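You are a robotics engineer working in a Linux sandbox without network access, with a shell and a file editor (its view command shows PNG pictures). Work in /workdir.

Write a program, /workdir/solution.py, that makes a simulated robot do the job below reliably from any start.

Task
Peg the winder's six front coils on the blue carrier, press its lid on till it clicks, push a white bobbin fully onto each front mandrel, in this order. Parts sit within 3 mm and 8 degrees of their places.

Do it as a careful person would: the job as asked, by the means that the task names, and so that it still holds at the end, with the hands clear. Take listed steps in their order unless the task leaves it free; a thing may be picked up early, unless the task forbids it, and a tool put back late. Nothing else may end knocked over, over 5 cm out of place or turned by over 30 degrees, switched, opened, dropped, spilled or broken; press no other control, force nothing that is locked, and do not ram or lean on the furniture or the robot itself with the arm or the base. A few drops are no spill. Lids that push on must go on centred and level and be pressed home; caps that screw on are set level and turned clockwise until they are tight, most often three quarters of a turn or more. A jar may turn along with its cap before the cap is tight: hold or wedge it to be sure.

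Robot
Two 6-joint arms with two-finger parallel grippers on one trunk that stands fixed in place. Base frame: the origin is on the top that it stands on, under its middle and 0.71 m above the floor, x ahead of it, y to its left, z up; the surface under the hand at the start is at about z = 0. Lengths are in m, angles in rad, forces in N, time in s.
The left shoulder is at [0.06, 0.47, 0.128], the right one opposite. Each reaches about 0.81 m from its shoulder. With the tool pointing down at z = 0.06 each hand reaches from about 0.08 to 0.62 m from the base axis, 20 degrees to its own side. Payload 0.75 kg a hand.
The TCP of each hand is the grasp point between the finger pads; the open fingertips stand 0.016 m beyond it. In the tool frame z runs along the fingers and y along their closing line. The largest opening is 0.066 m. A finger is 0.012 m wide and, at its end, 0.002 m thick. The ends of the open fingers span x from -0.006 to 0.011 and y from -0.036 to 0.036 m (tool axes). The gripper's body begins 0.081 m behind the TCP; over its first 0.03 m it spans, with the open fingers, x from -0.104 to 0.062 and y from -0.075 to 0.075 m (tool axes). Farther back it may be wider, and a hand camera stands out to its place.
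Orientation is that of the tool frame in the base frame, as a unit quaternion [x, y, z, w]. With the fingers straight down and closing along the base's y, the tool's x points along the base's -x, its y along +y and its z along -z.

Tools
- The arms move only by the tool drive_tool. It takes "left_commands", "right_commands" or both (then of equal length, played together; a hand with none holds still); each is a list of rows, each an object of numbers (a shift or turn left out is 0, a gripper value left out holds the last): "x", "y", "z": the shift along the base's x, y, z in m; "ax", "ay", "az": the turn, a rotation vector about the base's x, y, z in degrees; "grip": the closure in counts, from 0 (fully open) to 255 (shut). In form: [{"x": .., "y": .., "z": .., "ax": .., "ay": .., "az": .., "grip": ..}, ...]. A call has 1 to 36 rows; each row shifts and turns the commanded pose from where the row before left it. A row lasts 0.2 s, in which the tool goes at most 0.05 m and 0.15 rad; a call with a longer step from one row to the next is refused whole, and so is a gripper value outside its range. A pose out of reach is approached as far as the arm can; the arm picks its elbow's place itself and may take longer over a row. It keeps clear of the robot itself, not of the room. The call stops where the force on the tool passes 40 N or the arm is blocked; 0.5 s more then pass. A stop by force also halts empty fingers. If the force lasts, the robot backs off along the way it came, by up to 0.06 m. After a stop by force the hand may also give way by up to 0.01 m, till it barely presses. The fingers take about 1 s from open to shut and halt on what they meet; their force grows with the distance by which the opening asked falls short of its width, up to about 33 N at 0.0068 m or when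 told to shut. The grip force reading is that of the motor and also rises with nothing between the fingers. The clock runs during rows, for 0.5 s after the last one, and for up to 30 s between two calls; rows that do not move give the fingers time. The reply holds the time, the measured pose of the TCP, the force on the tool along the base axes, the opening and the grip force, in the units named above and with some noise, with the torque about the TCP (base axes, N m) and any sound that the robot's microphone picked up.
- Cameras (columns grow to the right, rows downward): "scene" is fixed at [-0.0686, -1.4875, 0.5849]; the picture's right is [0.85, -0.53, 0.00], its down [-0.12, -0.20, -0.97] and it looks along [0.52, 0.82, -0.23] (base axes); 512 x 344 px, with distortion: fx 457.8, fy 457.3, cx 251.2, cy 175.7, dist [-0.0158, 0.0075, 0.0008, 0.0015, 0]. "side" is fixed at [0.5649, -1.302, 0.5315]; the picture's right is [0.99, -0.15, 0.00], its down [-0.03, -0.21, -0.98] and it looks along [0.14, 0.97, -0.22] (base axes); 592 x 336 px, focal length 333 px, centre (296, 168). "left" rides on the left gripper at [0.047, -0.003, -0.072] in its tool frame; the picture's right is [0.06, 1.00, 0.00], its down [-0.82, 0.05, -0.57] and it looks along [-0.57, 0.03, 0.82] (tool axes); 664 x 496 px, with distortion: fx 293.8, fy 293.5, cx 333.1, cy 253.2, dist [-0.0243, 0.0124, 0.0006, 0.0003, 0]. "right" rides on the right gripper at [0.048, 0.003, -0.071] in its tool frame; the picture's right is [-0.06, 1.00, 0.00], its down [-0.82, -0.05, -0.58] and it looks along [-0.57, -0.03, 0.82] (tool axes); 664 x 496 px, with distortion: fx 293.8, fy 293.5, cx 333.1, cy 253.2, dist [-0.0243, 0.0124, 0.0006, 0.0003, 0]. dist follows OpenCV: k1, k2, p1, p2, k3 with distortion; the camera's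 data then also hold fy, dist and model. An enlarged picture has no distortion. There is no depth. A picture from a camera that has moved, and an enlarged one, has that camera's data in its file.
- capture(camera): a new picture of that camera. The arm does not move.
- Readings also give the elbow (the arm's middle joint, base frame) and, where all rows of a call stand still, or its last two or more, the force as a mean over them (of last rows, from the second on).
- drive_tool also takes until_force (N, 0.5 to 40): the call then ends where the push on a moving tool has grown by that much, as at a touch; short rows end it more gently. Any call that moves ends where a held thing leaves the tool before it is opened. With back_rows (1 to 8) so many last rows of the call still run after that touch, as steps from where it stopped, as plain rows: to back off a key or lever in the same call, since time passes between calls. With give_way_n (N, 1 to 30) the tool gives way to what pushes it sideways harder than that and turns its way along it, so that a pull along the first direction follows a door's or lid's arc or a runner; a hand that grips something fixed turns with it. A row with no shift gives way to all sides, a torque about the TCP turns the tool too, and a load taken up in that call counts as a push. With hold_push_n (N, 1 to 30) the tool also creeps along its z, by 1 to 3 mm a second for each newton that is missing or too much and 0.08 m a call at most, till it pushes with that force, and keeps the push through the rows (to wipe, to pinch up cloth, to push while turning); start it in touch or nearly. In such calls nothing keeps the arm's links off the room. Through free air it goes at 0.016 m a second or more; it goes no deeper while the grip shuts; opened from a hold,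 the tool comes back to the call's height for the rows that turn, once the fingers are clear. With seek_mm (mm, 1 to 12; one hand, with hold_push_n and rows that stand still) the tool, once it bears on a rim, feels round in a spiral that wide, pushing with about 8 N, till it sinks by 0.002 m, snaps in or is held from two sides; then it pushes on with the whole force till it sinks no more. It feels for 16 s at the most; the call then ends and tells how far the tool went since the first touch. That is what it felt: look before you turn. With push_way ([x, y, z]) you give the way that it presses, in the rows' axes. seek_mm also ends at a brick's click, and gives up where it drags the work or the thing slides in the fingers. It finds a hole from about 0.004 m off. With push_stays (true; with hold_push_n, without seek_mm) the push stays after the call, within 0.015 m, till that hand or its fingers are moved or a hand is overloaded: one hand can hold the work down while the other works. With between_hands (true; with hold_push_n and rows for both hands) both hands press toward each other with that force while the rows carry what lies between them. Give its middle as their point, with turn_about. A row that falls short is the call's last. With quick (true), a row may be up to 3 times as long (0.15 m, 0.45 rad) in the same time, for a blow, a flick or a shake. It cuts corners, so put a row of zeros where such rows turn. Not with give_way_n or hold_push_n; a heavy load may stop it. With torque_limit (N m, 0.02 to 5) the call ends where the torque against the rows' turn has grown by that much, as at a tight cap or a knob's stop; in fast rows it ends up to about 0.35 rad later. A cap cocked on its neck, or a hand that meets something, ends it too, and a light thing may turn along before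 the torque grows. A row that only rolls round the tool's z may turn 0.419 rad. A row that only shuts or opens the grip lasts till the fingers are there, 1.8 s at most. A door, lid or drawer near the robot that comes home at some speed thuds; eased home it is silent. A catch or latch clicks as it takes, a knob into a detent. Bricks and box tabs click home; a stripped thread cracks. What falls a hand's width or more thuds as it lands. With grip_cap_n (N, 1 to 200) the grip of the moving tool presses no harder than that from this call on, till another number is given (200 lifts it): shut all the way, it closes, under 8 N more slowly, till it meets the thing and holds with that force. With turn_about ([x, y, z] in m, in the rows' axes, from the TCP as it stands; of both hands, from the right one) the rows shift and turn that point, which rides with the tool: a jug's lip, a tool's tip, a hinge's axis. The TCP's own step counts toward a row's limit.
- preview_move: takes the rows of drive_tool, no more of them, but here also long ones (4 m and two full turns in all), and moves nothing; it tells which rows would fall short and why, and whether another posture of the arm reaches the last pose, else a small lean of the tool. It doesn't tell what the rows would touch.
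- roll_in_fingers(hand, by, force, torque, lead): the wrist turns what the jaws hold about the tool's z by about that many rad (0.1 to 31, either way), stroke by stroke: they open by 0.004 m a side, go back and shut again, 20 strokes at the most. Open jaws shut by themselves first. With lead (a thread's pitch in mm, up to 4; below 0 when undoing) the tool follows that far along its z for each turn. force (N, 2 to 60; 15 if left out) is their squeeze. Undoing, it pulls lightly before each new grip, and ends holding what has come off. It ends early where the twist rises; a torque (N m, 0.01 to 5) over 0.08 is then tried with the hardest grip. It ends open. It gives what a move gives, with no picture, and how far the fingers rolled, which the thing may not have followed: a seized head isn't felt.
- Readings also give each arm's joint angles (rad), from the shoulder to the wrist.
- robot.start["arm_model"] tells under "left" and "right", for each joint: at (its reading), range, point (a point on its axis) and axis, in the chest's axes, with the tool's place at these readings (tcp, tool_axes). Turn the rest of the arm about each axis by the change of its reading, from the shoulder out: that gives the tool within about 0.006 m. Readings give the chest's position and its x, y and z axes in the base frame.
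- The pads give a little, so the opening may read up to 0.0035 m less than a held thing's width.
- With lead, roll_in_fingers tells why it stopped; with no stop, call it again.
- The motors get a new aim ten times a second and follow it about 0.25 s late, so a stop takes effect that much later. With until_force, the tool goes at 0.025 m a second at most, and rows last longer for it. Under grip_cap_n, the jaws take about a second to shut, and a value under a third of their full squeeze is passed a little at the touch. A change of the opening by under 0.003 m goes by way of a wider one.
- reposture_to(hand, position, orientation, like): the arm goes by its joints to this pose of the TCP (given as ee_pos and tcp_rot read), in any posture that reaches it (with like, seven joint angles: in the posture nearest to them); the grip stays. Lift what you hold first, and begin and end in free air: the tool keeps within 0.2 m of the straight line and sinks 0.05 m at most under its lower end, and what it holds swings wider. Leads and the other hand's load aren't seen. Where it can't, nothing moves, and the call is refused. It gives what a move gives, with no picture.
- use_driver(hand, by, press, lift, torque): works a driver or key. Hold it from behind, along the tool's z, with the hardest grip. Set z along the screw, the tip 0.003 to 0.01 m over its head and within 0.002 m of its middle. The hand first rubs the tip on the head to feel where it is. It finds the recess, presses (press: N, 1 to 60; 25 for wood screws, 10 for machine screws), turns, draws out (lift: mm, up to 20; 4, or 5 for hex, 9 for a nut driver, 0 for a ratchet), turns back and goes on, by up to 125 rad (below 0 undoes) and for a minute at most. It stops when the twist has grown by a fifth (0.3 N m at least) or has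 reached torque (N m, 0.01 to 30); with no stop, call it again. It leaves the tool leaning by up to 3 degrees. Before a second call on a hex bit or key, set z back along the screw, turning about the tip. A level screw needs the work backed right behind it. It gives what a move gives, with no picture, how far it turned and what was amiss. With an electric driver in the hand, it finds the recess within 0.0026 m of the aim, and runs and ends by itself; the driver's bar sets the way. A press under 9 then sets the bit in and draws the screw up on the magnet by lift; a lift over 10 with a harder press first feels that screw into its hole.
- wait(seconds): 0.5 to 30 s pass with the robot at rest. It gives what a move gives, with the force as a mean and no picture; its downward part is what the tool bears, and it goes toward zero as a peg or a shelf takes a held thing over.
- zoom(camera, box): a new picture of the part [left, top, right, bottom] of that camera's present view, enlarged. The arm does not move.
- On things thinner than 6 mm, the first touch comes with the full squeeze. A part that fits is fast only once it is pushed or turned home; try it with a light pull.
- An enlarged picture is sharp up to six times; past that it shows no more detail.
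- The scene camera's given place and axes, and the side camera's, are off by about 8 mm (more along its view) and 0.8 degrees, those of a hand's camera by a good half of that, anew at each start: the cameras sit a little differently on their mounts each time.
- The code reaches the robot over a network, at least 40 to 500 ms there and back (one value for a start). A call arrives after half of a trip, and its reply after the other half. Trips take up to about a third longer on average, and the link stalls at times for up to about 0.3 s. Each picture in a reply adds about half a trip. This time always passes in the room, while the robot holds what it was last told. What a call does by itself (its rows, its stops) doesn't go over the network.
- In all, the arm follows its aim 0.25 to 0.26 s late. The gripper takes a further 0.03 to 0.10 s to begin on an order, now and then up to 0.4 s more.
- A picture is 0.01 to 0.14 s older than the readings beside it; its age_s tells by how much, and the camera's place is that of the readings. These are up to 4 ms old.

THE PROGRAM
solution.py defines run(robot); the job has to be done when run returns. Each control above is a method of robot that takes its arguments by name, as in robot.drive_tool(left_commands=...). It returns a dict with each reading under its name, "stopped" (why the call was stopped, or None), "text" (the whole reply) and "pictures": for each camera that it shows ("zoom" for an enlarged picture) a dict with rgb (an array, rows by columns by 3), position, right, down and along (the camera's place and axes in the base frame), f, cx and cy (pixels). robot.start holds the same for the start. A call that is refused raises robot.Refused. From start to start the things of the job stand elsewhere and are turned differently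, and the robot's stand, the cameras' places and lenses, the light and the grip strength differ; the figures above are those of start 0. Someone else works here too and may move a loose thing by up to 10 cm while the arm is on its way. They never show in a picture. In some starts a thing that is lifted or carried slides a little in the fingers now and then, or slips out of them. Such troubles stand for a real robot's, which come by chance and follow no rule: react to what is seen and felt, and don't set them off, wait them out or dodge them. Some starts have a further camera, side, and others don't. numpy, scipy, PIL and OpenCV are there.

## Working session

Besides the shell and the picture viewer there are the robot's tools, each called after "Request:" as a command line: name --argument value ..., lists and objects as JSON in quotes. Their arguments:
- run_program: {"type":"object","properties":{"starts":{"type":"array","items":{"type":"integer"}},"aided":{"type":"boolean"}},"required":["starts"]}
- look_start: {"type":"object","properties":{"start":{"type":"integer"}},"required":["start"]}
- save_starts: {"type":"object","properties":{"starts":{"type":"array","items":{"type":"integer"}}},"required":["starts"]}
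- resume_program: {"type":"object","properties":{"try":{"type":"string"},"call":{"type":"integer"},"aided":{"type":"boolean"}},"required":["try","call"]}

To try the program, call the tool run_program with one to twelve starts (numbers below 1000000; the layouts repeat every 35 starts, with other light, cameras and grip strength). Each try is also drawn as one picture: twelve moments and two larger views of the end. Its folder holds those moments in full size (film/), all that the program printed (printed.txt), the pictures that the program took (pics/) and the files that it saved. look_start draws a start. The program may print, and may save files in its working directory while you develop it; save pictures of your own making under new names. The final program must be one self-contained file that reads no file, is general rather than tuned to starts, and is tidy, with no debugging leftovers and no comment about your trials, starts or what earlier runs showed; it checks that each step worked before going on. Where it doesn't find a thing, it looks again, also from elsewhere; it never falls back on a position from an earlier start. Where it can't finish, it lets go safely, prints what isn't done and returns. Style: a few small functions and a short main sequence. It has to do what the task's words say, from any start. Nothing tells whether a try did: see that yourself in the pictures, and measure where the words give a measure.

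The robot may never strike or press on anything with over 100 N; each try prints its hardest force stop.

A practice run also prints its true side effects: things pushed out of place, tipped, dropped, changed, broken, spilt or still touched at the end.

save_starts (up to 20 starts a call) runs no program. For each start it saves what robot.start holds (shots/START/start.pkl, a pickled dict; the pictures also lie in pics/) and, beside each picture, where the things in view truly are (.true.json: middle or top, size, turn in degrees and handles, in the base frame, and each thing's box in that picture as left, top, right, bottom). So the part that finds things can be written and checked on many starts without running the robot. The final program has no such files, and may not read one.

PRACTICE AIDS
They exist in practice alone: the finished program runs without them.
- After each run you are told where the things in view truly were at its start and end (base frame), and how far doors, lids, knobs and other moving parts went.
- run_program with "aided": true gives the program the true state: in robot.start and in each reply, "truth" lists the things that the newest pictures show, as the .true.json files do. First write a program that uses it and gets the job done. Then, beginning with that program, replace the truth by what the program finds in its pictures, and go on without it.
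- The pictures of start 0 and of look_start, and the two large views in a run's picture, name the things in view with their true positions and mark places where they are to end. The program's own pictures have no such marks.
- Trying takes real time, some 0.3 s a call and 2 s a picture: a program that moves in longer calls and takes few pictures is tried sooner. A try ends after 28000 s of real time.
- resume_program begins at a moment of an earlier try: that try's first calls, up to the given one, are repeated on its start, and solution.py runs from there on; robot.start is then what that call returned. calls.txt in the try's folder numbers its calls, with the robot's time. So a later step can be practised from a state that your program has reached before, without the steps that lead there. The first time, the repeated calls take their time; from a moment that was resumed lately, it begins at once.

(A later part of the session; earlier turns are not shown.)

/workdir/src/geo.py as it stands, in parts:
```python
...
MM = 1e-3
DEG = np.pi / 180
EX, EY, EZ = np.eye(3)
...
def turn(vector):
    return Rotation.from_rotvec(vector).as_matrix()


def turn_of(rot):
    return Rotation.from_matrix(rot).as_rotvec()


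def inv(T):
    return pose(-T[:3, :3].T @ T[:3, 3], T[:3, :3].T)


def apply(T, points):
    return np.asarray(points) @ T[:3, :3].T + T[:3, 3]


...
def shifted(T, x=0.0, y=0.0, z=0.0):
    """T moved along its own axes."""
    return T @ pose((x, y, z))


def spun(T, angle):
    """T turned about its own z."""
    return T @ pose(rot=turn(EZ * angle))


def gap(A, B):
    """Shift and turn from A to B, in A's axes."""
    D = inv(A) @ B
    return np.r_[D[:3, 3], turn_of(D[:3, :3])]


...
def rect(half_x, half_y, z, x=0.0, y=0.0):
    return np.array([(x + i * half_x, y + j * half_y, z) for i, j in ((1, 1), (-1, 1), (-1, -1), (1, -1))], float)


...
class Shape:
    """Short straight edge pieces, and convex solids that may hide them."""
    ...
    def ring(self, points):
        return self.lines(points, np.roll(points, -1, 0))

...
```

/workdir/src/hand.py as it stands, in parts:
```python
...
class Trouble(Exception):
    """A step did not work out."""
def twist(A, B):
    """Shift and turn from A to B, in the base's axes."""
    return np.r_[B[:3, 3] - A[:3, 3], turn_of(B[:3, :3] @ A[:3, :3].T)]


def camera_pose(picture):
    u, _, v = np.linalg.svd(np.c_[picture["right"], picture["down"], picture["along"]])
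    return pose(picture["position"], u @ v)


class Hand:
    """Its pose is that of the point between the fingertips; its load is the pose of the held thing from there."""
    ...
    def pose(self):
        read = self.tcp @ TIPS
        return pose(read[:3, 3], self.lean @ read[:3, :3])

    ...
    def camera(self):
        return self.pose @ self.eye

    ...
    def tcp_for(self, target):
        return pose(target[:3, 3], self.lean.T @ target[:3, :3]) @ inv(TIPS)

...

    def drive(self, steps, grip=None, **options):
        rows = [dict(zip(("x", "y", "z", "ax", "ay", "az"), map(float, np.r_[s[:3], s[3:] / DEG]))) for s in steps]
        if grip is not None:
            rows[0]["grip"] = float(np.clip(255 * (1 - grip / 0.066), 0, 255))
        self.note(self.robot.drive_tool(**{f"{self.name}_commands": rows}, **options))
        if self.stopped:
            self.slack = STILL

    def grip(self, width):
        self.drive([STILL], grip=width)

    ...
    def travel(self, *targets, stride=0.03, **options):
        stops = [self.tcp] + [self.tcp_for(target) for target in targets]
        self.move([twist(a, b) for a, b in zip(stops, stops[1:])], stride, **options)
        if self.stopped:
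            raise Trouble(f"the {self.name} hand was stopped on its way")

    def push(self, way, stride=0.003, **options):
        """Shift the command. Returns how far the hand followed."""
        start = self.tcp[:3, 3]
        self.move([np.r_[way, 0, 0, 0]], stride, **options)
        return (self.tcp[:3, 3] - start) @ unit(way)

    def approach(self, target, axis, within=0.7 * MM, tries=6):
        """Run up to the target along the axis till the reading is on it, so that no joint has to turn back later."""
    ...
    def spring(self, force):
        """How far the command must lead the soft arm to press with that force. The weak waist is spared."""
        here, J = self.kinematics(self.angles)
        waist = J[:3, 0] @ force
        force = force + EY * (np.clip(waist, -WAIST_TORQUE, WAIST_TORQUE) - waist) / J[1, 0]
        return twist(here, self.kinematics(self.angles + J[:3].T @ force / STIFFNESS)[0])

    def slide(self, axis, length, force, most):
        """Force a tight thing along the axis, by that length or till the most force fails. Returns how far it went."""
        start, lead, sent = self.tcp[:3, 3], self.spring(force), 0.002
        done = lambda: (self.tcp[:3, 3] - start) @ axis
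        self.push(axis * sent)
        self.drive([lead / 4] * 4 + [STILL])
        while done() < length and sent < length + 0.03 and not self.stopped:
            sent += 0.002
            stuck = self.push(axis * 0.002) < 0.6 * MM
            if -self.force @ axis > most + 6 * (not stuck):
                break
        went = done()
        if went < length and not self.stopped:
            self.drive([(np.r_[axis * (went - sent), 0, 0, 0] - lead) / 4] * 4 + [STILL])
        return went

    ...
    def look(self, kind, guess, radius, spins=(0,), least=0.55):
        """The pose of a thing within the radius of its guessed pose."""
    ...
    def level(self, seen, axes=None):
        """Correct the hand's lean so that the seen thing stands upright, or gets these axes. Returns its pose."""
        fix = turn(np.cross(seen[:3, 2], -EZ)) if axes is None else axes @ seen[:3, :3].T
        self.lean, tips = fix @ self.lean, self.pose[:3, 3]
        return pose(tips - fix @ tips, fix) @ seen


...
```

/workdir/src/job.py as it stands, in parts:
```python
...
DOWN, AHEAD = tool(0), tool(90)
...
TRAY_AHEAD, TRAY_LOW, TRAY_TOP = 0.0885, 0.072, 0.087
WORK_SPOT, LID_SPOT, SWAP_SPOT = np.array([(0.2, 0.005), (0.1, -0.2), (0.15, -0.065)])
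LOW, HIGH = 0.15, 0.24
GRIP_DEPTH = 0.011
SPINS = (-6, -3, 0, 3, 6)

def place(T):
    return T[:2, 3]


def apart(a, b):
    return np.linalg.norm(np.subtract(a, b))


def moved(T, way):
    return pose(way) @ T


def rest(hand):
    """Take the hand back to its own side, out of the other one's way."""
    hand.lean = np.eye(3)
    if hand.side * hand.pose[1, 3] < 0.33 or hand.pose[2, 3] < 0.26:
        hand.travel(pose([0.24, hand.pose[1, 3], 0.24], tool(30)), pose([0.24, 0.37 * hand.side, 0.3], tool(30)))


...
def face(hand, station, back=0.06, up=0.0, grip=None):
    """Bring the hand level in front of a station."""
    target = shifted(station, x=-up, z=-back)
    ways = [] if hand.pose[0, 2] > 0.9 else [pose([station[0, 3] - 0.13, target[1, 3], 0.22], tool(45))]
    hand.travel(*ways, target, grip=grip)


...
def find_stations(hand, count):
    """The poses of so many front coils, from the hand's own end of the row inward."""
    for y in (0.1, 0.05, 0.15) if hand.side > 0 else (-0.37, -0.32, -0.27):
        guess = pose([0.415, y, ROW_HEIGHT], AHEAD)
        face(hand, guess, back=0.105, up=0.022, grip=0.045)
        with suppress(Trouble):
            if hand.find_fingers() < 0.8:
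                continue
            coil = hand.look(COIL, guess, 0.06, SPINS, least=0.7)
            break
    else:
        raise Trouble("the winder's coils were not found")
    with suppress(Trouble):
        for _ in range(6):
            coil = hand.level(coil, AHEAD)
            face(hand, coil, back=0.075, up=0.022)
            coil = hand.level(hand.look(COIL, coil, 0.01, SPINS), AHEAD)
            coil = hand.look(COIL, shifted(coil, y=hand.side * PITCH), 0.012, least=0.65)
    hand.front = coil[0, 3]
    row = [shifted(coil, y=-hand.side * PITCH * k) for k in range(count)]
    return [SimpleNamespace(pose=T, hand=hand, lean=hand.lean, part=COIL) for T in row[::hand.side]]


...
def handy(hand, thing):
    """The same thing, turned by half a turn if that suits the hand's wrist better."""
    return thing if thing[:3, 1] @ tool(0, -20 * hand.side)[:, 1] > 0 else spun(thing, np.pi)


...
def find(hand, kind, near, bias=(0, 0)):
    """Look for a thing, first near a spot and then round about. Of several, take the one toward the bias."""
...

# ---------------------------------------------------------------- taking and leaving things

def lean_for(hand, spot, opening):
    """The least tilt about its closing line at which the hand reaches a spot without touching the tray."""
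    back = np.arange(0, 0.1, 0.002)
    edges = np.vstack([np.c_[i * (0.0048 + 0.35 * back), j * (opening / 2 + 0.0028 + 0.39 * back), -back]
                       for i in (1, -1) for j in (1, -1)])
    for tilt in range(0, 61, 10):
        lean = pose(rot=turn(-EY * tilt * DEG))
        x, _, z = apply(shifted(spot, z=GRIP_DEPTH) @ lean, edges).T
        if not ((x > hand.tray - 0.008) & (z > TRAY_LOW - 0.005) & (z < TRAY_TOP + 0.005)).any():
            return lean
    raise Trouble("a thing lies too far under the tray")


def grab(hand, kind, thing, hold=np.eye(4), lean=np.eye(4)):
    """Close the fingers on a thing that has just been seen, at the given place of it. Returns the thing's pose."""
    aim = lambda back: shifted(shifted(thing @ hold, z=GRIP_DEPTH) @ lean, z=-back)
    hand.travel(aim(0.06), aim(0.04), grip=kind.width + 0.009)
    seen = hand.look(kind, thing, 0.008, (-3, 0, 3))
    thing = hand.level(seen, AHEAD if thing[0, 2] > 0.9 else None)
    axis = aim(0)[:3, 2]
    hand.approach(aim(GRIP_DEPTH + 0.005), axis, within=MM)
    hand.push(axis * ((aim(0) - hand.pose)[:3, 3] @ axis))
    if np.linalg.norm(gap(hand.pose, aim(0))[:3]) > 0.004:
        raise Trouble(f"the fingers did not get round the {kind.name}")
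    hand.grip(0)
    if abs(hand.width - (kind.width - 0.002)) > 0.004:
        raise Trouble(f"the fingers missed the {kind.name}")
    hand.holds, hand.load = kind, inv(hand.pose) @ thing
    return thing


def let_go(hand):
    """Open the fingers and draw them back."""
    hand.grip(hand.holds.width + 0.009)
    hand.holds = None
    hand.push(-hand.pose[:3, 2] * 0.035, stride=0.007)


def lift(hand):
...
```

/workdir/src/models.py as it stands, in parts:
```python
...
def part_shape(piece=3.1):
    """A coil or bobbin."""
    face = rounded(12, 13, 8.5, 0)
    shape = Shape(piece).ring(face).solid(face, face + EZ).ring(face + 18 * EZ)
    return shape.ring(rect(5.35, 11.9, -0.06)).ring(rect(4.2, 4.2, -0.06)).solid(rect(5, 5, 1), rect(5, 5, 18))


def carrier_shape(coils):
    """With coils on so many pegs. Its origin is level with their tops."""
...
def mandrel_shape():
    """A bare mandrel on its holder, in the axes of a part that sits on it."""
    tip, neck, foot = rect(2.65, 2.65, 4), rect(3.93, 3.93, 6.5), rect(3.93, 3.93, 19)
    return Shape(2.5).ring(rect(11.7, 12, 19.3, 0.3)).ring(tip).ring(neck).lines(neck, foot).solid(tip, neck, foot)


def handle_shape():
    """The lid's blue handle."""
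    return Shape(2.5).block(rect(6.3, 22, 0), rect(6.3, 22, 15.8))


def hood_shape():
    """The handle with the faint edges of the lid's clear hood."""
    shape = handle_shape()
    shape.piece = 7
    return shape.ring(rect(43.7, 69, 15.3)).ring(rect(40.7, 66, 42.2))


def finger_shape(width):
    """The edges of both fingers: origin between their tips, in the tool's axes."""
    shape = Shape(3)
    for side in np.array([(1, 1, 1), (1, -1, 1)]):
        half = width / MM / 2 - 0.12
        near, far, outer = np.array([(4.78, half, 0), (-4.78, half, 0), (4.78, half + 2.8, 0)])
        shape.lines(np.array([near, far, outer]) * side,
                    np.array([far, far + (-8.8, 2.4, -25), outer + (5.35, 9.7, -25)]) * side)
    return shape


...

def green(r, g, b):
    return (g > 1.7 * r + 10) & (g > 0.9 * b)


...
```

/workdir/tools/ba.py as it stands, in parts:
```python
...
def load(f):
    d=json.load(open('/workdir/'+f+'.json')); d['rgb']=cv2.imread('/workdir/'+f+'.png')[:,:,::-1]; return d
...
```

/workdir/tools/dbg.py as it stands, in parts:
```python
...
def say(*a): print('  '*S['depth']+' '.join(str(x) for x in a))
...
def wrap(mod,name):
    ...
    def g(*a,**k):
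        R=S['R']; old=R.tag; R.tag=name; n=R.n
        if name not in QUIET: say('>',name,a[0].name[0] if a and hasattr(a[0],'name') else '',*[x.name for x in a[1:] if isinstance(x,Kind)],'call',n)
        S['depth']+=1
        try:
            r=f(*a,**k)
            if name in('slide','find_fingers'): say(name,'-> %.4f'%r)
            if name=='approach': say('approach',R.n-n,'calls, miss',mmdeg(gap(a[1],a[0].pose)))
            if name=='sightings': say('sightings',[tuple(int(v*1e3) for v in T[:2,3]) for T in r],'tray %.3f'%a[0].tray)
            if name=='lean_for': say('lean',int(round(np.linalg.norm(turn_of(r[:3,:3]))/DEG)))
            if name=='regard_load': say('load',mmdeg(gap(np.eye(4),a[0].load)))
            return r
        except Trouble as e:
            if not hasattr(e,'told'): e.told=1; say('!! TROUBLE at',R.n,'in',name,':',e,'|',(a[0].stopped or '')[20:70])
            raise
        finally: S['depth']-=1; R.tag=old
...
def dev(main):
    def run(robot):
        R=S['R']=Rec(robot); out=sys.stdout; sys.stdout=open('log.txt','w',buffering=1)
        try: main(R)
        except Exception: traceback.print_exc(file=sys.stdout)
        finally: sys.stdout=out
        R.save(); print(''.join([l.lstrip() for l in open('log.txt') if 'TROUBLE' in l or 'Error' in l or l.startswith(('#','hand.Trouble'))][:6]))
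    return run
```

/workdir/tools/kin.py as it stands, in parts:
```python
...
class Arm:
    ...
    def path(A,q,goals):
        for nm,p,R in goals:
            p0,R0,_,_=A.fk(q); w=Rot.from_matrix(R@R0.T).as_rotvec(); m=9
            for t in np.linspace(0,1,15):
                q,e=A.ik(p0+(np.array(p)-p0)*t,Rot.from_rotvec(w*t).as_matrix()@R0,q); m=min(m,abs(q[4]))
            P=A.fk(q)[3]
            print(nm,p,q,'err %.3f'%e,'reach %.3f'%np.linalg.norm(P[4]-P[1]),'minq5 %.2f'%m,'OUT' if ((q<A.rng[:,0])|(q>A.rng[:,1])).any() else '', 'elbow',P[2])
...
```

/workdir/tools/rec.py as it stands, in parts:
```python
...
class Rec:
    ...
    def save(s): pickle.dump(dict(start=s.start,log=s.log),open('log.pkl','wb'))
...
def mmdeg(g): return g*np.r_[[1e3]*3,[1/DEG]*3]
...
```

View /tmp/m.png

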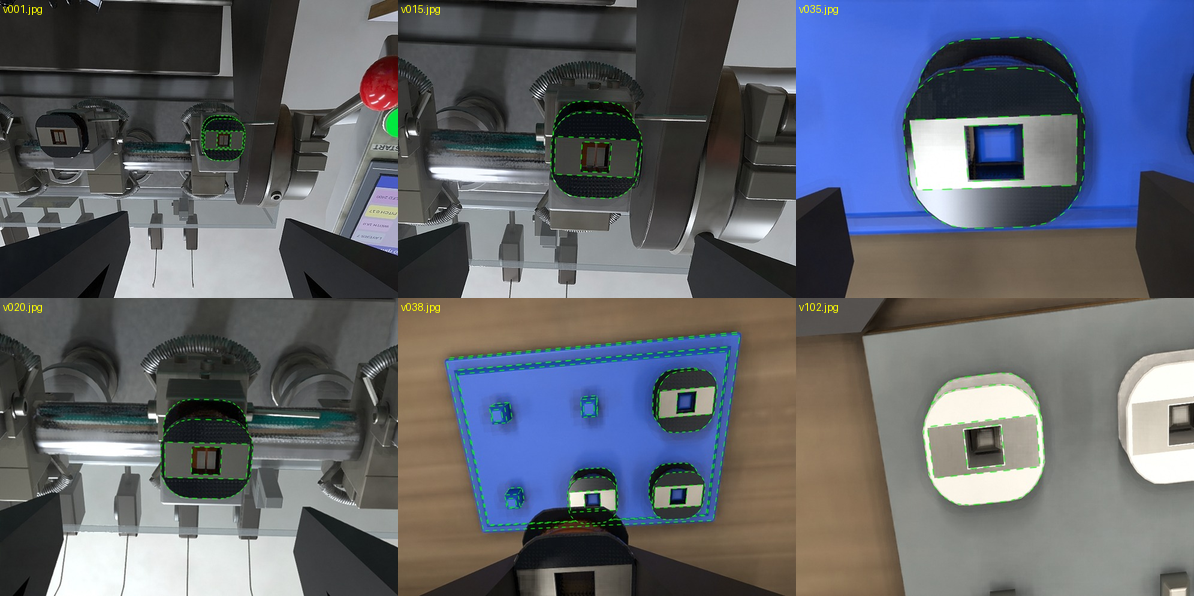

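```bash
cd /workdir; grep -l "left the tool" runs/*/log.txt; for f in $(grep -l "left the tool" runs/*/log.txt); do echo $f; grep -B4 -A7 -m1 "left the tool" $f | sed 's/^ *//' | cut -c1-200; done; python3 - <<'E'
import pickle
L=pickle.load(open('/workdir/runs/022_start1/log.pkl','rb'))['log']
print([e['r']['stopped'] for e in L if e['kind']=='move' and e['r']['stopped']][-1])
E
```

```text
runs/019_start0/log.txt
runs/022_start1/log.txt
runs/019_start0/log.txt
approach 2 calls, miss [ 0.6  0.6  0.2 -0.   0.2  0.2]
24 grab r t 36.6 [ 241.4 -121.    50.4] F [0.4 1.3 2.1] w 53.2 0.1  
25 grab r t 38.3 [ 241.4 -121.    50.2] F [0.2 1.1 7. ] w 43.0 33.3  
26 lift r t 39.9 [ 241.5 -121.9   66.9] F [-0.3 -0.1 -2.8] w 44.3 0.2  
27 lift r t 41.0 [ 243.2 -119.3   73.7] F [0.  1.3 1.4] w 0.1 25.5 stopped in row 3 (right hand): the held thing left the tool; the commanded pose is now the 
!! TROUBLE in lift : the right hand was stopped on its way
Traceback (most recent call last):
File "/workdir/tools/dbg.py", line 44, in run
try: main(R)
~~~~^^^
File "solution.py", line 7, in main
lid=park_lid(r,(.25,-.09)); rest(r)
runs/022_start1/log.txt
133 slide r t 204.8 [380.4 -85.2 226.2] F [17.8  6.8  3.2] w 25.2 22.4  
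134 slide r t 205.7 [378.8 -85.1 225.5] F [17.5  8.3  2.8] w 25.2 22.2  
135 slide r t 206.7 [370.9 -83.7 223.9] F [ 4.4  2.  -1.2] w 20.4 0.0  
slide -> 0.0171
136 face r t 207.7 [343.3 -67.  219.9] F [-0.3 -1.7 -0.4] w 0.0 17.0 stopped in row 1 (right hand): the held thing left the tool; the commanded pose is now the 
!! TROUBLE at 136 in face : the right hand was stopped on its way | ght hand): the held thing left the tool; the comma
137  r t 209.2 [343.4 -66.4 220.1] F [-0.8 -1.5  0. ] w 35.3 0.1  
138  r t 211.2 [305.1 -67.9 219.9] F [ 0.2  4.3 -0.8] w 35.3 0.0  
> move_coil r call 138
!! TROUBLE at 138 in move_coil : a coil is lost | 
139  r t 212.3 [304.9 -69.3 219.3] F [ 0.6  2.4 -2.1] w 44.1 0.0  
140  r t 214.3 [264.9 -70.8 223.9] F [ 0.7  3.2 -1. ] w 44.1 0.0  
stopped in row 1 (right hand): the held thing left the tool; the commanded pose is now the measured one
```

```bash
cd /workdir; cp -r src old/src_ctx5a; python3 - <<'E'
import re
def sub(f,a,b,n=1):
    s=open(f).read(); assert s.count(a)>=1,(f,a); open(f,'w').write(s.replace(a,b) if n==0 else s.replace(a,b,n))
M,H,J='src/models.py','src/hand.py','src/job.py'
sub(M,'''    tip, neck, foot = rect(2.65, 2.65, 4), rect(3.93, 3.93, 6.5), rect(3.93, 3.93, 19)
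    return Shape(2.5).ring(rect(11.7, 12, 19.3, 0.3))''','''    tip, neck, foot = rect(2.65, 2.65, 1), rect(3.93, 3.93, 3.5), rect(3.93, 3.93, 19)
    return Shape(2.5).ring(rect(11.8, 11.8, 19.3, -0.2))''')
s=open(M).read()
s=s[:s.index('def hood_shape')]+s[s.index('def finger_shape'):]
s=s[:s.index('def green')]+'''def black(r, g, b):
    light = r + g + b
    return light < 0.45 * cv2.morphologyEx(light, cv2.MORPH_CLOSE, np.ones((20, 20)))


def green(r, g, b):
    return (g > 1.7 * r + 10) & (g > 0.9 * b)


# span: of a picture of it; width, depth: of the grip on it; height, colour, outline: as it stands on the table
Kind = namedtuple("Kind", "name shape span width depth height colour outline", defaults=[None] * 5)
PEGS = [(x, y) for y in (44, 0, -44) for x in (-21, 21)]
PART = part_shape()
COIL = Kind("coil", PART, 0.035, 0.026, 0.0135, 0.019, black, (0.026, 0.028))
BOBBIN = Kind("bobbin", PART, 0.035, 0.026, 0.012, 0.025, white, (0.026, 0.028))
CARRIERS = [Kind("carrier", carrier_shape(coils), 0.11, 0.0074, 0.011, 0.03, blue, (0.08, 0.125)) for coils in range(7)]
LID = Kind("lid", handle_shape(), 0.06, 0.044, 0.011, 0.047, blue, (0.017, 0.045))
MANDREL = Kind("mandrel", mandrel_shape(), 0.04)
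'''
open(M,'w').write(s)
sub(H,'''    def drive(self, steps, grip=None, **options):
        rows = [dict(zip(("x", "y", "z", "ax", "ay", "az"), map(float, np.r_[s[:3], s[3:] / DEG]))) for s in steps]
''','''    def reaches(self, target):
        rows = [as_row(twist(self.tcp, self.tcp_for(target)))]
        return "fall short" not in self.robot.preview_move(**{f"{self.name}_commands": rows})["text"]

    def drive(self, steps, grip=None, **options):
        rows = [as_row(step) for step in steps]
''')
sub(H,'''def camera_pose(''','''def as_row(step):
    return dict(zip(("x", "y", "z", "ax", "ay", "az"), map(float, np.r_[step[:3], step[3:] / DEG])))


def camera_pose(''')
sub(H,'''self.spring(force), 0.002
''','''self.spring(force), 0.002
''')
sub(H,'''        while done() < length and sent < length + 0.03 and not self.stopped:
            sent += 0.002
            stuck = self.push(axis * 0.002) < 0.6 * MM
            if -self.force @ axis > most + 6 * (not stuck):
                break
''','''        limit = most
        while done() < length and sent < length + 0.03 and -self.force @ axis < limit and not self.stopped:
            sent += 0.002
            limit = most + 6 * (self.push(axis * 0.002) > 0.6 * MM)
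''')
s=open(J).read()
a=s.index('# ---------------------------------------------------------------- taking and leaving things')
s=s[:a].replace('GRIP_DEPTH = 0.011\n','').replace('(0.15, -0.065)])','(0.14, -0.075)])').replace('lean=hand.lean, part=COIL)','lean=hand.lean, filled=False)')+'''# ---------------------------------------------------------------- taking and leaving things

def lean_for(hand, kind, spot):
    """The least tilt about its closing line at which the hand reaches a spot without touching the tray."""
    back = np.arange(0, 0.1, 0.002)
    edges = np.vstack([np.c_[i * (0.0048 + 0.35 * back), j * (kind.width / 2 + 0.0073 + 0.39 * back), -back]
                       for i in (1, -1) for j in (1, -1)])
    for tilt in sorted(range(-30, 61, 10), key=abs):
        lean = pose(rot=turn(-EY * tilt * DEG))
        target = shifted(spot, z=kind.depth) @ lean
        x, _, z = apply(target, edges).T
        touches = (x > hand.tray - 0.008) & (z > TRAY_LOW - 0.005) & (z < TRAY_TOP + 0.005)
        if not touches.any() and hand.reaches(shifted(target, x=0.006, z=0.004)):
            return lean
    raise Trouble(f"the {kind.name} lies out of reach")


def grab(hand, kind, thing, hold=np.eye(4), lean=np.eye(4)):
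    """Close the fingers on a thing that has just been seen, at the given place of it. Returns the thing's pose."""
    aim = lambda back: shifted(shifted(thing @ hold, z=kind.depth) @ lean, z=-back)
    hand.travel(aim(kind.depth + 0.05), aim(kind.depth + 0.03), grip=kind.width + 0.009)
    seen = hand.look(kind, thing, 0.008, (-3, 0, 3))
    thing = hand.level(seen, AHEAD if thing[0, 2] > 0.9 else None)
    axis = aim(0)[:3, 2]
    hand.approach(aim(kind.depth + 0.005), axis, within=MM)
    hand.push(axis * ((aim(0) - hand.pose)[:3, 3] @ axis))
    if np.linalg.norm(gap(hand.pose, aim(0))[:3]) > 0.005:
        raise Trouble(f"the fingers did not get round the {kind.name}")
    hand.grip(0)
    if abs(hand.width - (kind.width - 0.002)) > 0.004:
        raise Trouble(f"the fingers missed the {kind.name}")
    hand.holds, hand.load = kind, inv(hand.pose) @ thing
    return thing


def let_go(hand):
    """Open the fingers and draw them back."""
    hand.grip(hand.holds.width + 0.009)
    hand.holds = None
    hand.push(-hand.pose[:3, 2] * 0.035, stride=0.007)


def lift(hand):
    """Raise the hand from the table, first drawing it out from the tray."""
    out = min(hand.tray - 0.065 - hand.pose[0, 3], 0)
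    hand.travel(moved(hand.pose, EZ * 0.018), stride=0.006)
    hand.travel(moved(hand.pose, EX * out), moved(hand.pose, EX * out + EZ * 0.06))


def put_down(hand, spot):
    """Stand the held thing on the table."""
    there = pose(np.r_[spot, hand.holds.height + 0.02], DOWN) @ inv(hand.load)
    hand.travel(moved(there, EZ * 0.06), there)
    hand.push(-EZ * 0.005)
    hand.push(-EZ * 0.045, stride=0.002, until_force=5)
    let_go(hand)


def regard_load(hand):
    """See how the thing sits in the fingers; it may have tipped between them."""
    for tilt in 0, 12, -12, 24, -24:
        guess = hand.pose @ pose(rot=turn(EY * tilt * DEG)) @ hand.load
        with suppress(Trouble):
            hand.load = inv(hand.pose) @ hand.look(hand.holds, guess, 0.005, least=0.62)
            return
    raise Trouble(f"the {hand.holds.name} sits badly in the fingers")


def take(hand, kind, near, bias=(0, 0)):
    """Pick a thing up from the table, unless the hand has it already."""
    if not hand.holds:
        thing = handy(hand, find(hand, kind, near, bias))
        grab(hand, kind, thing, lean=lean_for(hand, kind, thing))
        lift(hand)
    regard_load(hand)


def attempt(step, hand, *args):
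    """Do a step with that hand. After a mishap, draw the hand back and begin the step anew."""
    rest(hand.other)
    for tries_left in range(5, -1, -1):
        try:
            return step(hand, *args)
        except Trouble:
            if hand.holds:
                hand.grip(0)
            if not hand.holds or hand.width < hand.holds.width - 0.009:
                hand.holds = None
                hand.grip(max(hand.width + 0.009, 0.035))
            hand.push(-hand.pose[:3, 2] * 0.04, stride=0.007)
            if not tries_left:
                raise


# ---------------------------------------------------------------- the carrier and its lid

def seats(carrier):
    return [shifted(carrier, x * MM, y * MM) for x, y in PEGS]


def park_lid(hand, bench):
    """Clear the lid from the middle of the table."""
    take(hand, LID, bench.lid)
    put_down(hand, LID_SPOT)
    bench.lid = LID_SPOT


def find_carrier(hand, bench):
    carrier = find(hand, CARRIERS[bench.pegged], bench.carrier)
    bench.carrier = place(carrier)
    return carrier


def draw_carrier(hand, bench):
    """Slide the carrier, by a peg or a pegged coil, to where both hands reach it, and set it straight."""
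    carrier, kind = find_carrier(hand, bench), CARRIERS[bench.pegged]
    number = np.argmin([apart(place(T), (0.18, 0.02 * hand.side)) for T in seats(carrier)])
    hold = seats(carrier)[number]
    if number < bench.pegged:
        kind = kind._replace(width=COIL.width)
    else:
        hold = max((spun(shifted(hold, z=0.004), k * np.pi / 2) for k in range(4)), key=lambda T: T[1, 1])
    carrier = grab(hand, kind, carrier, inv(carrier) @ hold, lean_for(hand, kind, hold))
    try:
        hand.travel(pose(np.r_[WORK_SPOT, carrier[2, 3] + 0.002], DOWN) @ inv(hand.load), stride=0.008)
    finally:
        bench.carrier = place(hand.held)
        let_go(hand)


def reach_carrier(hand, bench, spot_of):
    """The carrier's pose. A free hand draws it back first if the spot of it is too near to anything else."""
    carrier = find_carrier(hand, bench)
    x, y = spot_of(carrier)
    if not (0.14 < x < hand.tray - 0.04 and -0.13 + 0.06 * hand.side < y < 0.068):
        attempt(draw_carrier, hand.other if hand.holds else hand, bench)
        rest(hand.other)
        carrier = find_carrier(hand, bench)
    return carrier


def close_lid(hand, bench):
    """Press the lid on till it clicks, and slide the closed carrier out of the way."""
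    if hand.holds:
        park_lid(hand, bench)
    carrier = handy(hand, reach_carrier(hand, bench, place))
    over = lambda height: shifted(carrier, z=-0.022 - height) @ inv(hand.load)
    take(hand, LID, bench.lid)
    hand.travel(moved(hand.pose, EZ * 0.03), over(0.08))
    for height, radius in (0.06, 0.02), (0.015, 0.005):
        hand.travel(over(height))
        regard_load(hand)
        carrier = hand.level(hand.look(CARRIERS[6], carrier, radius, SPINS, least=0.45))
    hand.approach(over(0.008), -EZ)
    hand.heard = ""
    hand.push(-EZ * 0.006)
    hand.slide(-EZ, 0.02, force=-EZ * 8, most=26)
    if "snap" not in hand.heard:
        raise Trouble("the lid did not click")
    hand.push(EY * (0.055 - carrier[1, 3]), stride=0.008)
    let_go(hand)


# ---------------------------------------------------------------- coils and bobbins

def part_on(hand, station):
    """The pose of the coil or bobbin on a station's mandrel, or None."""
    hand.lean = station.lean
    face(hand, station.pose, grip=0.045)
    with suppress(Trouble):
        return hand.level(hand.look(COIL, shifted(station.pose, z=-0.004), 0.02, SPINS, least=0.68), AHEAD)


def pull_coil(hand, station, coil):
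    """Draw a coil off its mandrel, bearing down so that the turret stays put."""
    coil = grab(hand, COIL, coil)
    if not station.pulled:
        station.pose, station.lean, station.pulled = coil, hand.lean, True
    if hand.slide(-EX, 0.024, force=np.array([-13, 0, -4]), most=28) < 0.024:
        let_go(hand)
        raise Trouble("a coil did not come off")
    face(hand, station.pose)


def peg_coil(hand, bench):
    """Put the held coil on the next peg. The hand looks from a little beyond it, where the coil doesn't hide it."""
    seat = lambda carrier: seats(carrier)[bench.pegged]
    over = lambda height, beyond=0.0: shifted(seat(carrier), x=-beyond, z=-height) @ inv(hand.load)
    carrier = reach_carrier(hand, bench, lambda T: place(seat(T)))
    hand.travel(over(0.06, 0.012), over(0.034, 0.012))
    regard_load(hand)
    carrier = hand.level(hand.look(CARRIERS[bench.pegged], carrier, 0.01, (-3, 0, 3)))
    hand.approach(over(0.0175), -EZ)
    hand.push(-EZ * 0.024, stride=0.002, until_force=6)
    if gap(seat(carrier), hand.held)[2] < -0.003:
        raise Trouble("a coil did not go onto its peg")
    let_go(hand)
    hand.look(COIL, seat(carrier), 0.004)
    bench.pegged += 1


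def move_coil(hand, bench, station):
    if not hand.holds:
        spot = place(hand.pose)
        coil = part_on(hand, station)
        if coil is None:
            take(hand, COIL, spot)
        else:
            pull_coil(hand, station, coil)
    peg_coil(hand, bench)


def hand_over_bobbin(hand, bench):
    """Stand one of the farther bobbins where the other hand reaches it."""
    take(hand, BOBBIN, bench.bobbins, bias=(0.3, 0))
    hand.travel(pose([0.2, hand.pose[1, 3], 0.12], DOWN))
    put_down(hand, SWAP_SPOT)


def mount_bobbin(hand, station):
    """Push the held bobbin onto a station's mandrel."""
    before = lambda back, up: shifted(station.pose, x=-up, z=-back) @ inv(hand.load)
    hand.lean = station.lean
    face(hand, station.pose, back=0.065, up=0.02)
    regard_load(hand)
    hand.travel(before(0.032, 0.021))
    seen, eye = shifted(hand.look(MANDREL, station.pose, 0.004), z=0.01)[:3, 3], hand.camera[:3, 3]
    middle = shifted(station.pose, z=0.01)[:3, 3]
    station.pose = moved(station.pose, (eye + (seen - eye) * (middle - eye)[0] / (seen - eye)[0] - middle) / 2)
    hand.approach(before(0.022, 0), EX)
    hand.push(EX * 0.007)
    hand.slide(EX, 0.03, force=EX * 12, most=24)
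    if gap(station.pose, hand.held)[2] < -0.009:
        raise Trouble("a bobbin did not go onto its mandrel")
    let_go(hand)


def press_bobbin(hand, bobbin):
    """Push a bobbin the rest of its way with the fingertips."""
    hand.grip(0.012)
    hand.approach(shifted(bobbin, z=-0.005), EX, within=1.5 * MM)
    hand.push(EX * 0.005)
    hand.slide(EX, 0.02, force=EX * 12, most=24)
    hand.push(-EX * 0.03, stride=0.007)


def fit_bobbin(hand, bench, station):
    if not station.filled:
        if hand.side > 0:
            take(hand, BOBBIN, SWAP_SPOT)
        else:
            take(hand, BOBBIN, bench.bobbins, bias=(-0.3, 0))
        if abs(turn_of(hand.load[:3, :3])[1]) > 12 * DEG:
            put_down(hand, SWAP_SPOT)
            take(hand, BOBBIN, SWAP_SPOT)
        mount_bobbin(hand, station)
    bobbin = part_on(hand, station)
    station.filled = bobbin is not None
    if not station.filled:
        raise Trouble("a bobbin did not stay on its mandrel")
    if gap(station.pose, bobbin)[2] < -0.0012:
        press_bobbin(hand, bobbin)
        raise Trouble("a bobbin did not go fully onto its mandrel")


def run(robot):
    left, right = Hand(robot, "left"), Hand(robot, "right")
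    left.other, right.other = right, left
    stations = attempt(find_stations, left, 2) + attempt(find_stations, right, 4)
    bench = SimpleNamespace(lid=(0.25, -0.09), carrier=(0.25, 0.08), bobbins=(right.front - 0.17, -0.38), pegged=0)
    attempt(park_lid, right, bench)
    attempt(draw_carrier, left, bench)
    for station in stations:
        attempt(move_coil, station.hand, bench, station)
    attempt(close_lid, right, bench)
    for station in stations:
        if station.hand is left:
            attempt(hand_over_bobbin, right, bench)
        attempt(fit_bobbin, station.hand, bench, station)
    rest(right)
'''
s=s.replace('filled=False)','pulled=False, filled=False)')
open(J,'w').write(s)
sub('tools/dbg.py',"QUIET={","QUIET={'part_on',")
sub('tools/dbg.py',"say('lean',int(round(np.linalg.norm(turn_of(r[:3,:3]))/DEG)))","say('lean',int(round(-turn_of(r[:3,:3])[1]/DEG)))")
sub('tools/dbg.py',"            if name=='regard_load'","            if name=='part_on' and r is not None: say('part on',mmdeg(gap(a[1].pose,r)))\n            if name=='regard_load'")
sub('tools/dbg.py',"""R.save(); print(''.join([l.lstrip() for l in open('log.txt') if 'TROUBLE' in l or 'Error' in l or l.startswith(('#','hand.Trouble'))][:6]))""","""R.save()""")
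E
cat > tools/tr.sh <<'E'
#!/bin/bash
# troubles per run
for d in /workdir/runs/$1_start*; do echo "== $(basename $d) grip $(grep -m1 ' lift ' $d/log.txt | awk '{for(i=1;i<=NF;i++) if($i=="w") print $(i+2)}') $(grep -E '^[0-9]+ ' $d/log.txt | tail -1 | awk '{print $1}') calls"; grep -E "TROUBLE|Error|^hand.Trouble|out of reach" $d/log.txt | sed 's/^ *//; s/!! TROUBLE //; s/| .*hand): /| /; s/ where it was expected//' | cut -c1-${2:-110} | head -${3:-8}; done
E
chmod +x tools/tr.sh; python3 -c "
import sys; sys.path[:0]=['tools']
import dbg"
```

```text
(no output)
```

Request:
run_program --starts '[0,1,4,15,19,31]'

```text
start 0: the program ran to its end; ended at 873 s after 626 calls; force stops 1, the hardest at 40 N; side effects: none; picture: runs/024_start0/film.png
truly, at the start (base frame, m): blue coil carrier middle [0.235, 0.048, 0.013], turned -88.0 degrees; wound coil middle [0.398, 0.074, 0.227], turned -90.0 degrees; wound coil middle [0.398, -0.026, 0.227], turned -90.0 degrees; wound coil middle [0.398, -0.126, 0.227], turned -90.0 degrees; wound coil middle [0.398, -0.226, 0.227], turned -90.0 degrees; wound coil middle [0.398, -0.326, 0.227], turned -90.0 degrees; wound coil middle [0.398, -0.426, 0.227], turned -90.0 degrees; clear carrier lid middle [0.233, -0.118, 0.024], turned -101.0 degrees; wound coil middle [0.635, 0.074, 0.297], turned -90.0 degrees; wound coil middle [0.635, -0.026, 0.297], turned -90.0 degrees; wound coil middle [0.635, -0.126, 0.297], turned -90.0 degrees; wound coil middle [0.635, -0.226, 0.297], turned -90.0 degrees; wound coil middle [0.635, -0.326, 0.297], turned -90.0 degrees; wound coil middle [0.635, -0.426, 0.297], turned -90.0 degrees; white bobbin middle [0.26, -0.381, 0.019], turned -91.0 degrees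; white bobbin middle [0.259, -0.425, 0.019], turned -91.0 degrees
truly, at the end (base frame, m): blue coil carrier middle [0.194, 0.059, 0.013], turned -90.0 degrees; wound coil middle [0.215, 0.103, 0.021], turned -90.0 degrees; wound coil middle [0.173, 0.103, 0.021], turned -91.0 degrees; wound coil middle [0.215, 0.059, 0.021], turned -90.0 degrees; wound coil middle [0.173, 0.059, 0.021], turned -90.0 degrees; wound coil middle [0.215, 0.015, 0.021], turned -91.0 degrees; wound coil middle [0.173, 0.015, 0.021], turned -90.0 degrees; clear carrier lid middle [0.194, 0.059, 0.03], turned -91.0 degrees; wound coil middle [0.635, 0.074, 0.297], turned -90.0 degrees; wound coil middle [0.635, -0.026, 0.297], turned -90.0 degrees; wound coil middle [0.635, -0.126, 0.297], turned -90.0 degrees; wound coil middle [0.635, -0.226, 0.297], turned -90.0 degrees; wound coil middle [0.635, -0.326, 0.297], turned -90.0 degrees; wound coil middle [0.635, -0.426, 0.297], turned -90.0 degrees; white bobbin middle [0.399, 0.074, 0.227], turned -90.0 degrees; white bobbin middle [0.399, -0.026, 0.227], turned -90.0 degrees

start 1: the program ran to its end; ended at 1024 s after 741 calls; force stops 2, the hardest at 40 N; side effects: none; picture: runs/024_start1/film.png
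truly, at the start (base frame, m): blue coil carrier middle [0.223, 0.114, 0.013], turned -2.0 degrees; wound coil middle [0.398, 0.124, 0.227], turned -90.0 degrees; wound coil middle [0.398, 0.024, 0.227], turned -90.0 degrees; wound coil middle [0.398, -0.076, 0.227], turned -90.0 degrees; wound coil middle [0.398, -0.176, 0.227], turned -90.0 degrees; wound coil middle [0.398, -0.276, 0.227], turned -90.0 degrees; wound coil middle [0.398, -0.376, 0.227], turned -90.0 degrees; clear carrier lid middle [0.236, -0.074, 0.024], turned -77.0 degrees; wound coil middle [0.635, 0.124, 0.297], turned -90.0 degrees; wound coil middle [0.635, 0.024, 0.297], turned -90.0 degrees; wound coil middle [0.635, -0.076, 0.297], turned -90.0 degrees; wound coil middle [0.635, -0.176, 0.297], turned -90.0 degrees; wound coil middle [0.635, -0.276, 0.297], turned -90.0 degrees; wound coil middle [0.635, -0.376, 0.297], turned -90.0 degrees; white bobbin middle [0.209, -0.362, 0.019], turned -58.0 degrees; white bobbin middle [0.232, -0.4, 0.019], turned -58.0 degrees
truly, at the end (base frame, m): blue coil carrier middle [0.211, 0.06, 0.013], turned 88.0 degrees; wound coil middle [0.233, 0.103, 0.021], turned -92.0 degrees; wound coil middle [0.191, 0.104, 0.021], turned -91.0 degrees; wound coil middle [0.232, 0.059, 0.021], turned -92.0 degrees; wound coil middle [0.19, 0.06, 0.021], turned -93.0 degrees; wound coil middle [0.23, 0.015, 0.021], turned -92.0 degrees; wound coil middle [0.188, 0.016, 0.021], turned -91.0 degrees; clear carrier lid middle [0.211, 0.06, 0.03], turned -92.0 degrees; wound coil middle [0.635, 0.124, 0.297], turned -90.0 degrees; wound coil middle [0.635, 0.024, 0.297], turned -90.0 degrees; wound coil middle [0.635, -0.076, 0.297], turned -90.0 degrees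; wound coil middle [0.635, -0.176, 0.297], turned -90.0 degrees; wound coil middle [0.635, -0.276, 0.297], turned -90.0 degrees; wound coil middle [0.635, -0.376, 0.297], turned -90.0 degrees; white bobbin middle [0.399, 0.024, 0.227], turned -90.0 degrees; white bobbin middle [0.399, 0.124, 0.227], turned -90.0 degrees

start 4: the program ran to its end; ended at 952 s after 781 calls; force stops 0; side effects: none; picture: runs/024_start4/film.png
truly, at the start (base frame, m): blue coil carrier middle [0.266, 0.086, 0.013], turned -90.0 degrees; wound coil middle [0.398, 0.124, 0.227], turned -90.0 degrees; wound coil middle [0.398, 0.024, 0.227], turned -90.0 degrees; wound coil middle [0.398, -0.076, 0.227], turned -90.0 degrees; wound coil middle [0.398, -0.176, 0.227], turned -90.0 degrees; wound coil middle [0.398, -0.276, 0.227], turned -90.0 degrees; wound coil middle [0.398, -0.376, 0.227], turned -90.0 degrees; clear carrier lid middle [0.21, -0.075, 0.024], turned -90.0 degrees; wound coil middle [0.635, 0.124, 0.297], turned -90.0 degrees; wound coil middle [0.635, 0.024, 0.297], turned -90.0 degrees; wound coil middle [0.635, -0.076, 0.297], turned -90.0 degrees; wound coil middle [0.635, -0.176, 0.297], turned -90.0 degrees; wound coil middle [0.635, -0.276, 0.297], turned -90.0 degrees; wound coil middle [0.635, -0.376, 0.297], turned -90.0 degrees; white bobbin middle [0.222, -0.311, 0.019], turned -87.0 degrees; white bobbin middle [0.224, -0.355, 0.019], turned -87.0 degrees
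truly, at the end (base frame, m): blue coil carrier middle [0.217, 0.052, 0.013], turned -91.0 degrees; wound coil middle [0.198, 0.096, 0.021], turned -91.0 degrees; wound coil middle [0.238, 0.051, 0.021], turned -91.0 degrees; wound coil middle [0.196, 0.052, 0.021], turned -92.0 degrees; wound coil middle [0.237, 0.008, 0.021], turned -92.0 degrees; wound coil middle [0.195, 0.008, 0.021], turned -91.0 degrees; clear carrier lid middle [0.217, 0.052, 0.03], turned -92.0 degrees; wound coil middle [0.635, 0.124, 0.297], turned -90.0 degrees; wound coil middle [0.635, 0.024, 0.297], turned -90.0 degrees; wound coil middle [0.635, -0.076, 0.297], turned -90.0 degrees; wound coil middle [0.635, -0.176, 0.297], turned -90.0 degrees; wound coil middle [0.635, -0.276, 0.297], turned -90.0 degrees; wound coil middle [0.635, -0.376, 0.297], turned -90.0 degrees; white bobbin middle [0.399, -0.376, 0.227], turned -90.0 degrees; white bobbin middle [0.399, 0.024, 0.227], turned -90.0 degrees; white bobbin middle [0.399, 0.124, 0.227], turned -90.0 degrees

start 15: the program ran to its end; ended at 861 s after 632 calls; force stops 0; side effects: none; picture: runs/024_start15/film.png
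truly, at the start (base frame, m): blue coil carrier middle [0.27, 0.086, 0.013], turned -87.0 degrees; wound coil middle [0.398, 0.124, 0.227], turned -90.0 degrees; wound coil middle [0.398, -0.076, 0.227], turned -90.0 degrees; wound coil middle [0.398, -0.176, 0.227], turned -90.0 degrees; wound coil middle [0.398, -0.276, 0.227], turned -90.0 degrees; wound coil middle [0.398, -0.376, 0.227], turned -90.0 degrees; clear carrier lid middle [0.225, -0.083, 0.024], turned -85.0 degrees; wound coil middle [0.635, 0.024, 0.297], turned -90.0 degrees; wound coil middle [0.635, -0.076, 0.297], turned -90.0 degrees; wound coil middle [0.635, -0.176, 0.297], turned -90.0 degrees; wound coil middle [0.635, -0.276, 0.297], turned -90.0 degrees; wound coil middle [0.635, -0.376, 0.297], turned -90.0 degrees; white bobbin middle [0.225, -0.342, 0.019], turned -68.0 degrees; white bobbin middle [0.242, -0.383, 0.019], turned -68.0 degrees; white bobbin middle [0.259, -0.423, 0.019], turned -68.0 degrees; white bobbin middle [0.186, -0.358, 0.019], turned -68.0 degrees
truly, at the end (base frame, m): blue coil carrier middle [0.208, 0.057, 0.013], turned -92.0 degrees; wound coil middle [0.189, 0.101, 0.021], turned -92.0 degrees; wound coil middle [0.229, 0.056, 0.021], turned -92.0 degrees; wound coil middle [0.187, 0.058, 0.021], turned -93.0 degrees; wound coil middle [0.228, 0.012, 0.021], turned -93.0 degrees; wound coil middle [0.186, 0.014, 0.021], turned -93.0 degrees; clear carrier lid middle [0.208, 0.057, 0.03], turned -92.0 degrees; wound coil middle [0.635, 0.124, 0.297], turned -90.0 degrees; wound coil middle [0.635, 0.024, 0.297], turned -90.0 degrees; wound coil middle [0.635, -0.076, 0.297], turned -90.0 degrees; wound coil middle [0.635, -0.176, 0.297], turned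 -90.0 degrees; wound coil middle [0.635, -0.276, 0.297], turned -90.0 degrees; wound coil middle [0.635, -0.376, 0.297], turned -90.0 degrees; white bobbin middle [0.399, -0.276, 0.227], turned -90.0 degrees; white bobbin middle [0.399, 0.024, 0.227], turned -90.0 degrees; white bobbin middle [0.399, 0.124, 0.227], turned -90.0 degrees

start 19: the program ran to its end; ended at 454 s after 377 calls; force stops 0; side effects: white bobbin is still touched; picture: runs/024_start19/film.png
truly, at the start (base frame, m): blue coil carrier middle [0.258, 0.093, 0.013], turned -67.0 degrees; wound coil middle [0.448, 0.124, 0.227], turned -90.0 degrees; wound coil middle [0.448, 0.024, 0.227], turned -90.0 degrees; wound coil middle [0.448, -0.076, 0.227], turned -90.0 degrees; wound coil middle [0.448, -0.176, 0.227], turned -90.0 degrees; wound coil middle [0.448, -0.276, 0.227], turned -90.0 degrees; wound coil middle [0.448, -0.376, 0.227], turned -90.0 degrees; clear carrier lid middle [0.276, -0.078, 0.024], turned -84.0 degrees; wound coil middle [0.685, 0.024, 0.297], turned -90.0 degrees; wound coil middle [0.685, -0.076, 0.297], turned -90.0 degrees; wound coil middle [0.685, -0.176, 0.297], turned -90.0 degrees; wound coil middle [0.685, -0.276, 0.297], turned -90.0 degrees; wound coil middle [0.685, -0.376, 0.297], turned -90.0 degrees; white bobbin middle [0.261, -0.318, 0.019], turned 17.0 degrees; white bobbin middle [0.26, -0.376, 0.019], turned -76.0 degrees; white bobbin middle [0.271, -0.419, 0.019], turned -76.0 degrees
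truly, at the end (base frame, m): blue coil carrier middle [0.206, 0.047, 0.013], turned -88.0 degrees; wound coil middle [0.225, 0.091, 0.021], turned -88.0 degrees; wound coil middle [0.183, 0.09, 0.021], turned -88.0 degrees; wound coil middle [0.227, 0.047, 0.021], turned -88.0 degrees; wound coil middle [0.185, 0.046, 0.021], turned -88.0 degrees; wound coil middle [0.228, 0.003, 0.021], turned -88.0 degrees; wound coil middle [0.186, 0.002, 0.021], turned -88.0 degrees; clear carrier lid middle [0.206, 0.047, 0.03], turned -89.0 degrees; wound coil middle [0.685, 0.024, 0.297], turned -90.0 degrees; wound coil middle [0.685, -0.076, 0.297], turned -90.0 degrees; wound coil middle [0.685, -0.176, 0.297], turned -90.0 degrees; wound coil middle [0.685, -0.276, 0.297], turned -90.0 degrees; wound coil middle [0.685, -0.376, 0.297], turned -90.0 degrees; white bobbin middle [0.262, -0.319, 0.019], turned 17.0 degrees; white bobbin middle [0.26, -0.377, 0.019], turned -77.0 degrees; white bobbin middle [0.395, 0.129, 0.235], turned -90.0 degrees

start 31: the program ran to its end; ended at 872 s after 689 calls; force stops 0; side effects: white bobbin is still touched; picture: runs/024_start31/film.png
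truly, at the start (base frame, m): blue coil carrier middle [0.246, 0.018, 0.013], turned -93.0 degrees; wound coil middle [0.398, 0.074, 0.227], turned -90.0 degrees; wound coil middle [0.398, -0.026, 0.227], turned -90.0 degrees; wound coil middle [0.398, -0.126, 0.227], turned -90.0 degrees; wound coil middle [0.398, -0.226, 0.227], turned -90.0 degrees; wound coil middle [0.398, -0.326, 0.227], turned -90.0 degrees; wound coil middle [0.398, -0.426, 0.227], turned -90.0 degrees; clear carrier lid middle [0.213, -0.123, 0.024], turned 175.0 degrees; wound coil middle [0.635, 0.074, 0.297], turned -90.0 degrees; wound coil middle [0.635, -0.026, 0.297], turned -90.0 degrees; wound coil middle [0.635, -0.126, 0.297], turned -90.0 degrees; wound coil middle [0.635, -0.226, 0.297], turned -90.0 degrees; wound coil middle [0.635, -0.326, 0.297], turned -90.0 degrees; wound coil middle [0.635, -0.426, 0.297], turned -90.0 degrees; white bobbin middle [0.221, -0.371, 0.019], turned -72.0 degrees; white bobbin middle [0.235, -0.413, 0.019], turned -72.0 degrees
truly, at the end (base frame, m): blue coil carrier middle [0.203, 0.044, 0.013], turned -84.0 degrees; wound coil middle [0.178, 0.086, 0.021], turned -84.0 degrees; wound coil middle [0.224, 0.046, 0.021], turned -84.0 degrees; wound coil middle [0.182, 0.042, 0.021], turned -86.0 degrees; wound coil middle [0.229, 0.003, 0.021], turned -85.0 degrees; wound coil middle [0.187, -0.002, 0.021], turned -86.0 degrees; clear carrier lid middle [0.203, 0.044, 0.03], turned 96.0 degrees; wound coil middle [0.635, 0.074, 0.297], turned -90.0 degrees; wound coil middle [0.635, -0.026, 0.297], turned -90.0 degrees; wound coil middle [0.635, -0.126, 0.297], turned -90.0 degrees; wound coil middle [0.635, -0.226, 0.297], turned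 -90.0 degrees; wound coil middle [0.635, -0.326, 0.297], turned -90.0 degrees; white bobbin middle [0.399, -0.326, 0.227], turned -90.0 degrees; white bobbin middle [0.399, -0.026, 0.227], turned -90.0 degrees; white bobbin middle [0.399, 0.074, 0.227], turned -90.0 degrees; white bobbin middle [0.399, -0.126, 0.227], turned -90.0 degrees
```

```bash
cd /workdir; tools/tr.sh 024 120 12
```

```text
== 024_start0 grip 33.1 626 calls
at 179 in peg_coil : a coil did not go onto its peg | the force on the tool changed by as muc
at 488 in mount_bobbin : a bobbin did not go onto its mandrel | 
at 503 in mount_bobbin : a bobbin did not go onto its mandrel | 
at 557 in mount_bobbin : a bobbin did not go onto its mandrel | 
== 024_start1 grip 22.1 741 calls
at 240 in peg_coil : a coil did not go onto its peg | the force on the tool changed by as muc
at 255 in peg_coil : a coil did not go onto its peg | the force on the tool changed by as muc
at 559 in fit_bobbin : a bobbin did not go fully onto its mandrel | 
at 576 in fit_bobbin : a bobbin did not go fully onto its mandrel | 
at 630 in mount_bobbin : a bobbin did not go onto its mandrel | 
at 646 in mount_bobbin : a bobbin did not go onto its mandrel | the force on the tool passed its limit 
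at 736 in fit_bobbin : a bobbin did not go fully onto its mandrel | 
== 024_start15 grip 32.9 632 calls
at 76 in peg_coil : a coil did not go onto its peg | the force on the tool changed by as much
at 308 in lean_for : the bobbin lies out of reach | 
at 317 in lean_for : the bobbin lies out of reach | 
at 359 in regard_load : the bobbin sits badly in the fingers | 
at 374 in mount_bobbin : a bobbin did not go onto its mandrel | 
at 606 in mount_bobbin : a bobbin did not go onto its mandrel | 
== 024_start19 grip 32.6 377 calls
at 303 in mount_bobbin : a bobbin did not go onto its mandrel | 
at 321 in mount_bobbin : a bobbin did not go onto its mandrel | 
at 334 in mount_bobbin : a bobbin did not go onto its mandrel | 
at 347 in mount_bobbin : a bobbin did not go onto its mandrel | 
at 361 in mount_bobbin : a bobbin did not go onto its mandrel | 
at 375 in mount_bobbin : a bobbin did not go onto its mandrel | 
hand.Trouble: a bobbin did not go onto its mandrel
== 024_start31 grip 26.8 689 calls
at 78 in peg_coil : a coil did not go onto its peg | the force on the tool changed by as much
at 123 in peg_coil : a coil did not go onto its peg | the force on the tool changed by as much
at 172 in peg_coil : a coil did not go onto its peg | the force on the tool changed by as muc
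at 245 in peg_coil : a coil did not go onto its peg | the force on the tool changed by as muc
at 444 in mount_bobbin : a bobbin did not go onto its mandrel | 
at 506 in mount_bobbin : a bobbin did not go onto its mandrel | 
at 652 in mount_bobbin : the mandrel was not seen | 
at 659 in mount_bobbin : the mandrel was not seen | 
at 666 in mount_bobbin : the mandrel was not seen | 
at 673 in mount_bobbin : the mandrel was not seen | 
at 680 in mount_bobbin : the mandrel was not seen | 
at 687 in mount_bobbin : the mandrel was not seen | 
== 024_start4 grip 33.6 781 calls
at 174 in peg_coil : a coil did not go onto its peg | the force on the tool changed by as muc
at 420 in mount_bobbin : a bobbin did not go onto its mandrel | 
at 438 in mount_bobbin : a bobbin did not go onto its mandrel | 
at 454 in mount_bobbin : a bobbin did not go onto its mandrel | 
at 520 in mount_bobbin : a bobbin did not go onto its mandrel | 
at 561 in mount_bobbin : a bobbin did not go onto its mandrel | 
at 579 in mount_bobbin : a bobbin did not go onto its mandrel | 
at 594 in mount_bobbin : a bobbin did not go onto its mandrel | 
at 613 in mount_bobbin : a bobbin did not go onto its mandrel | 
```

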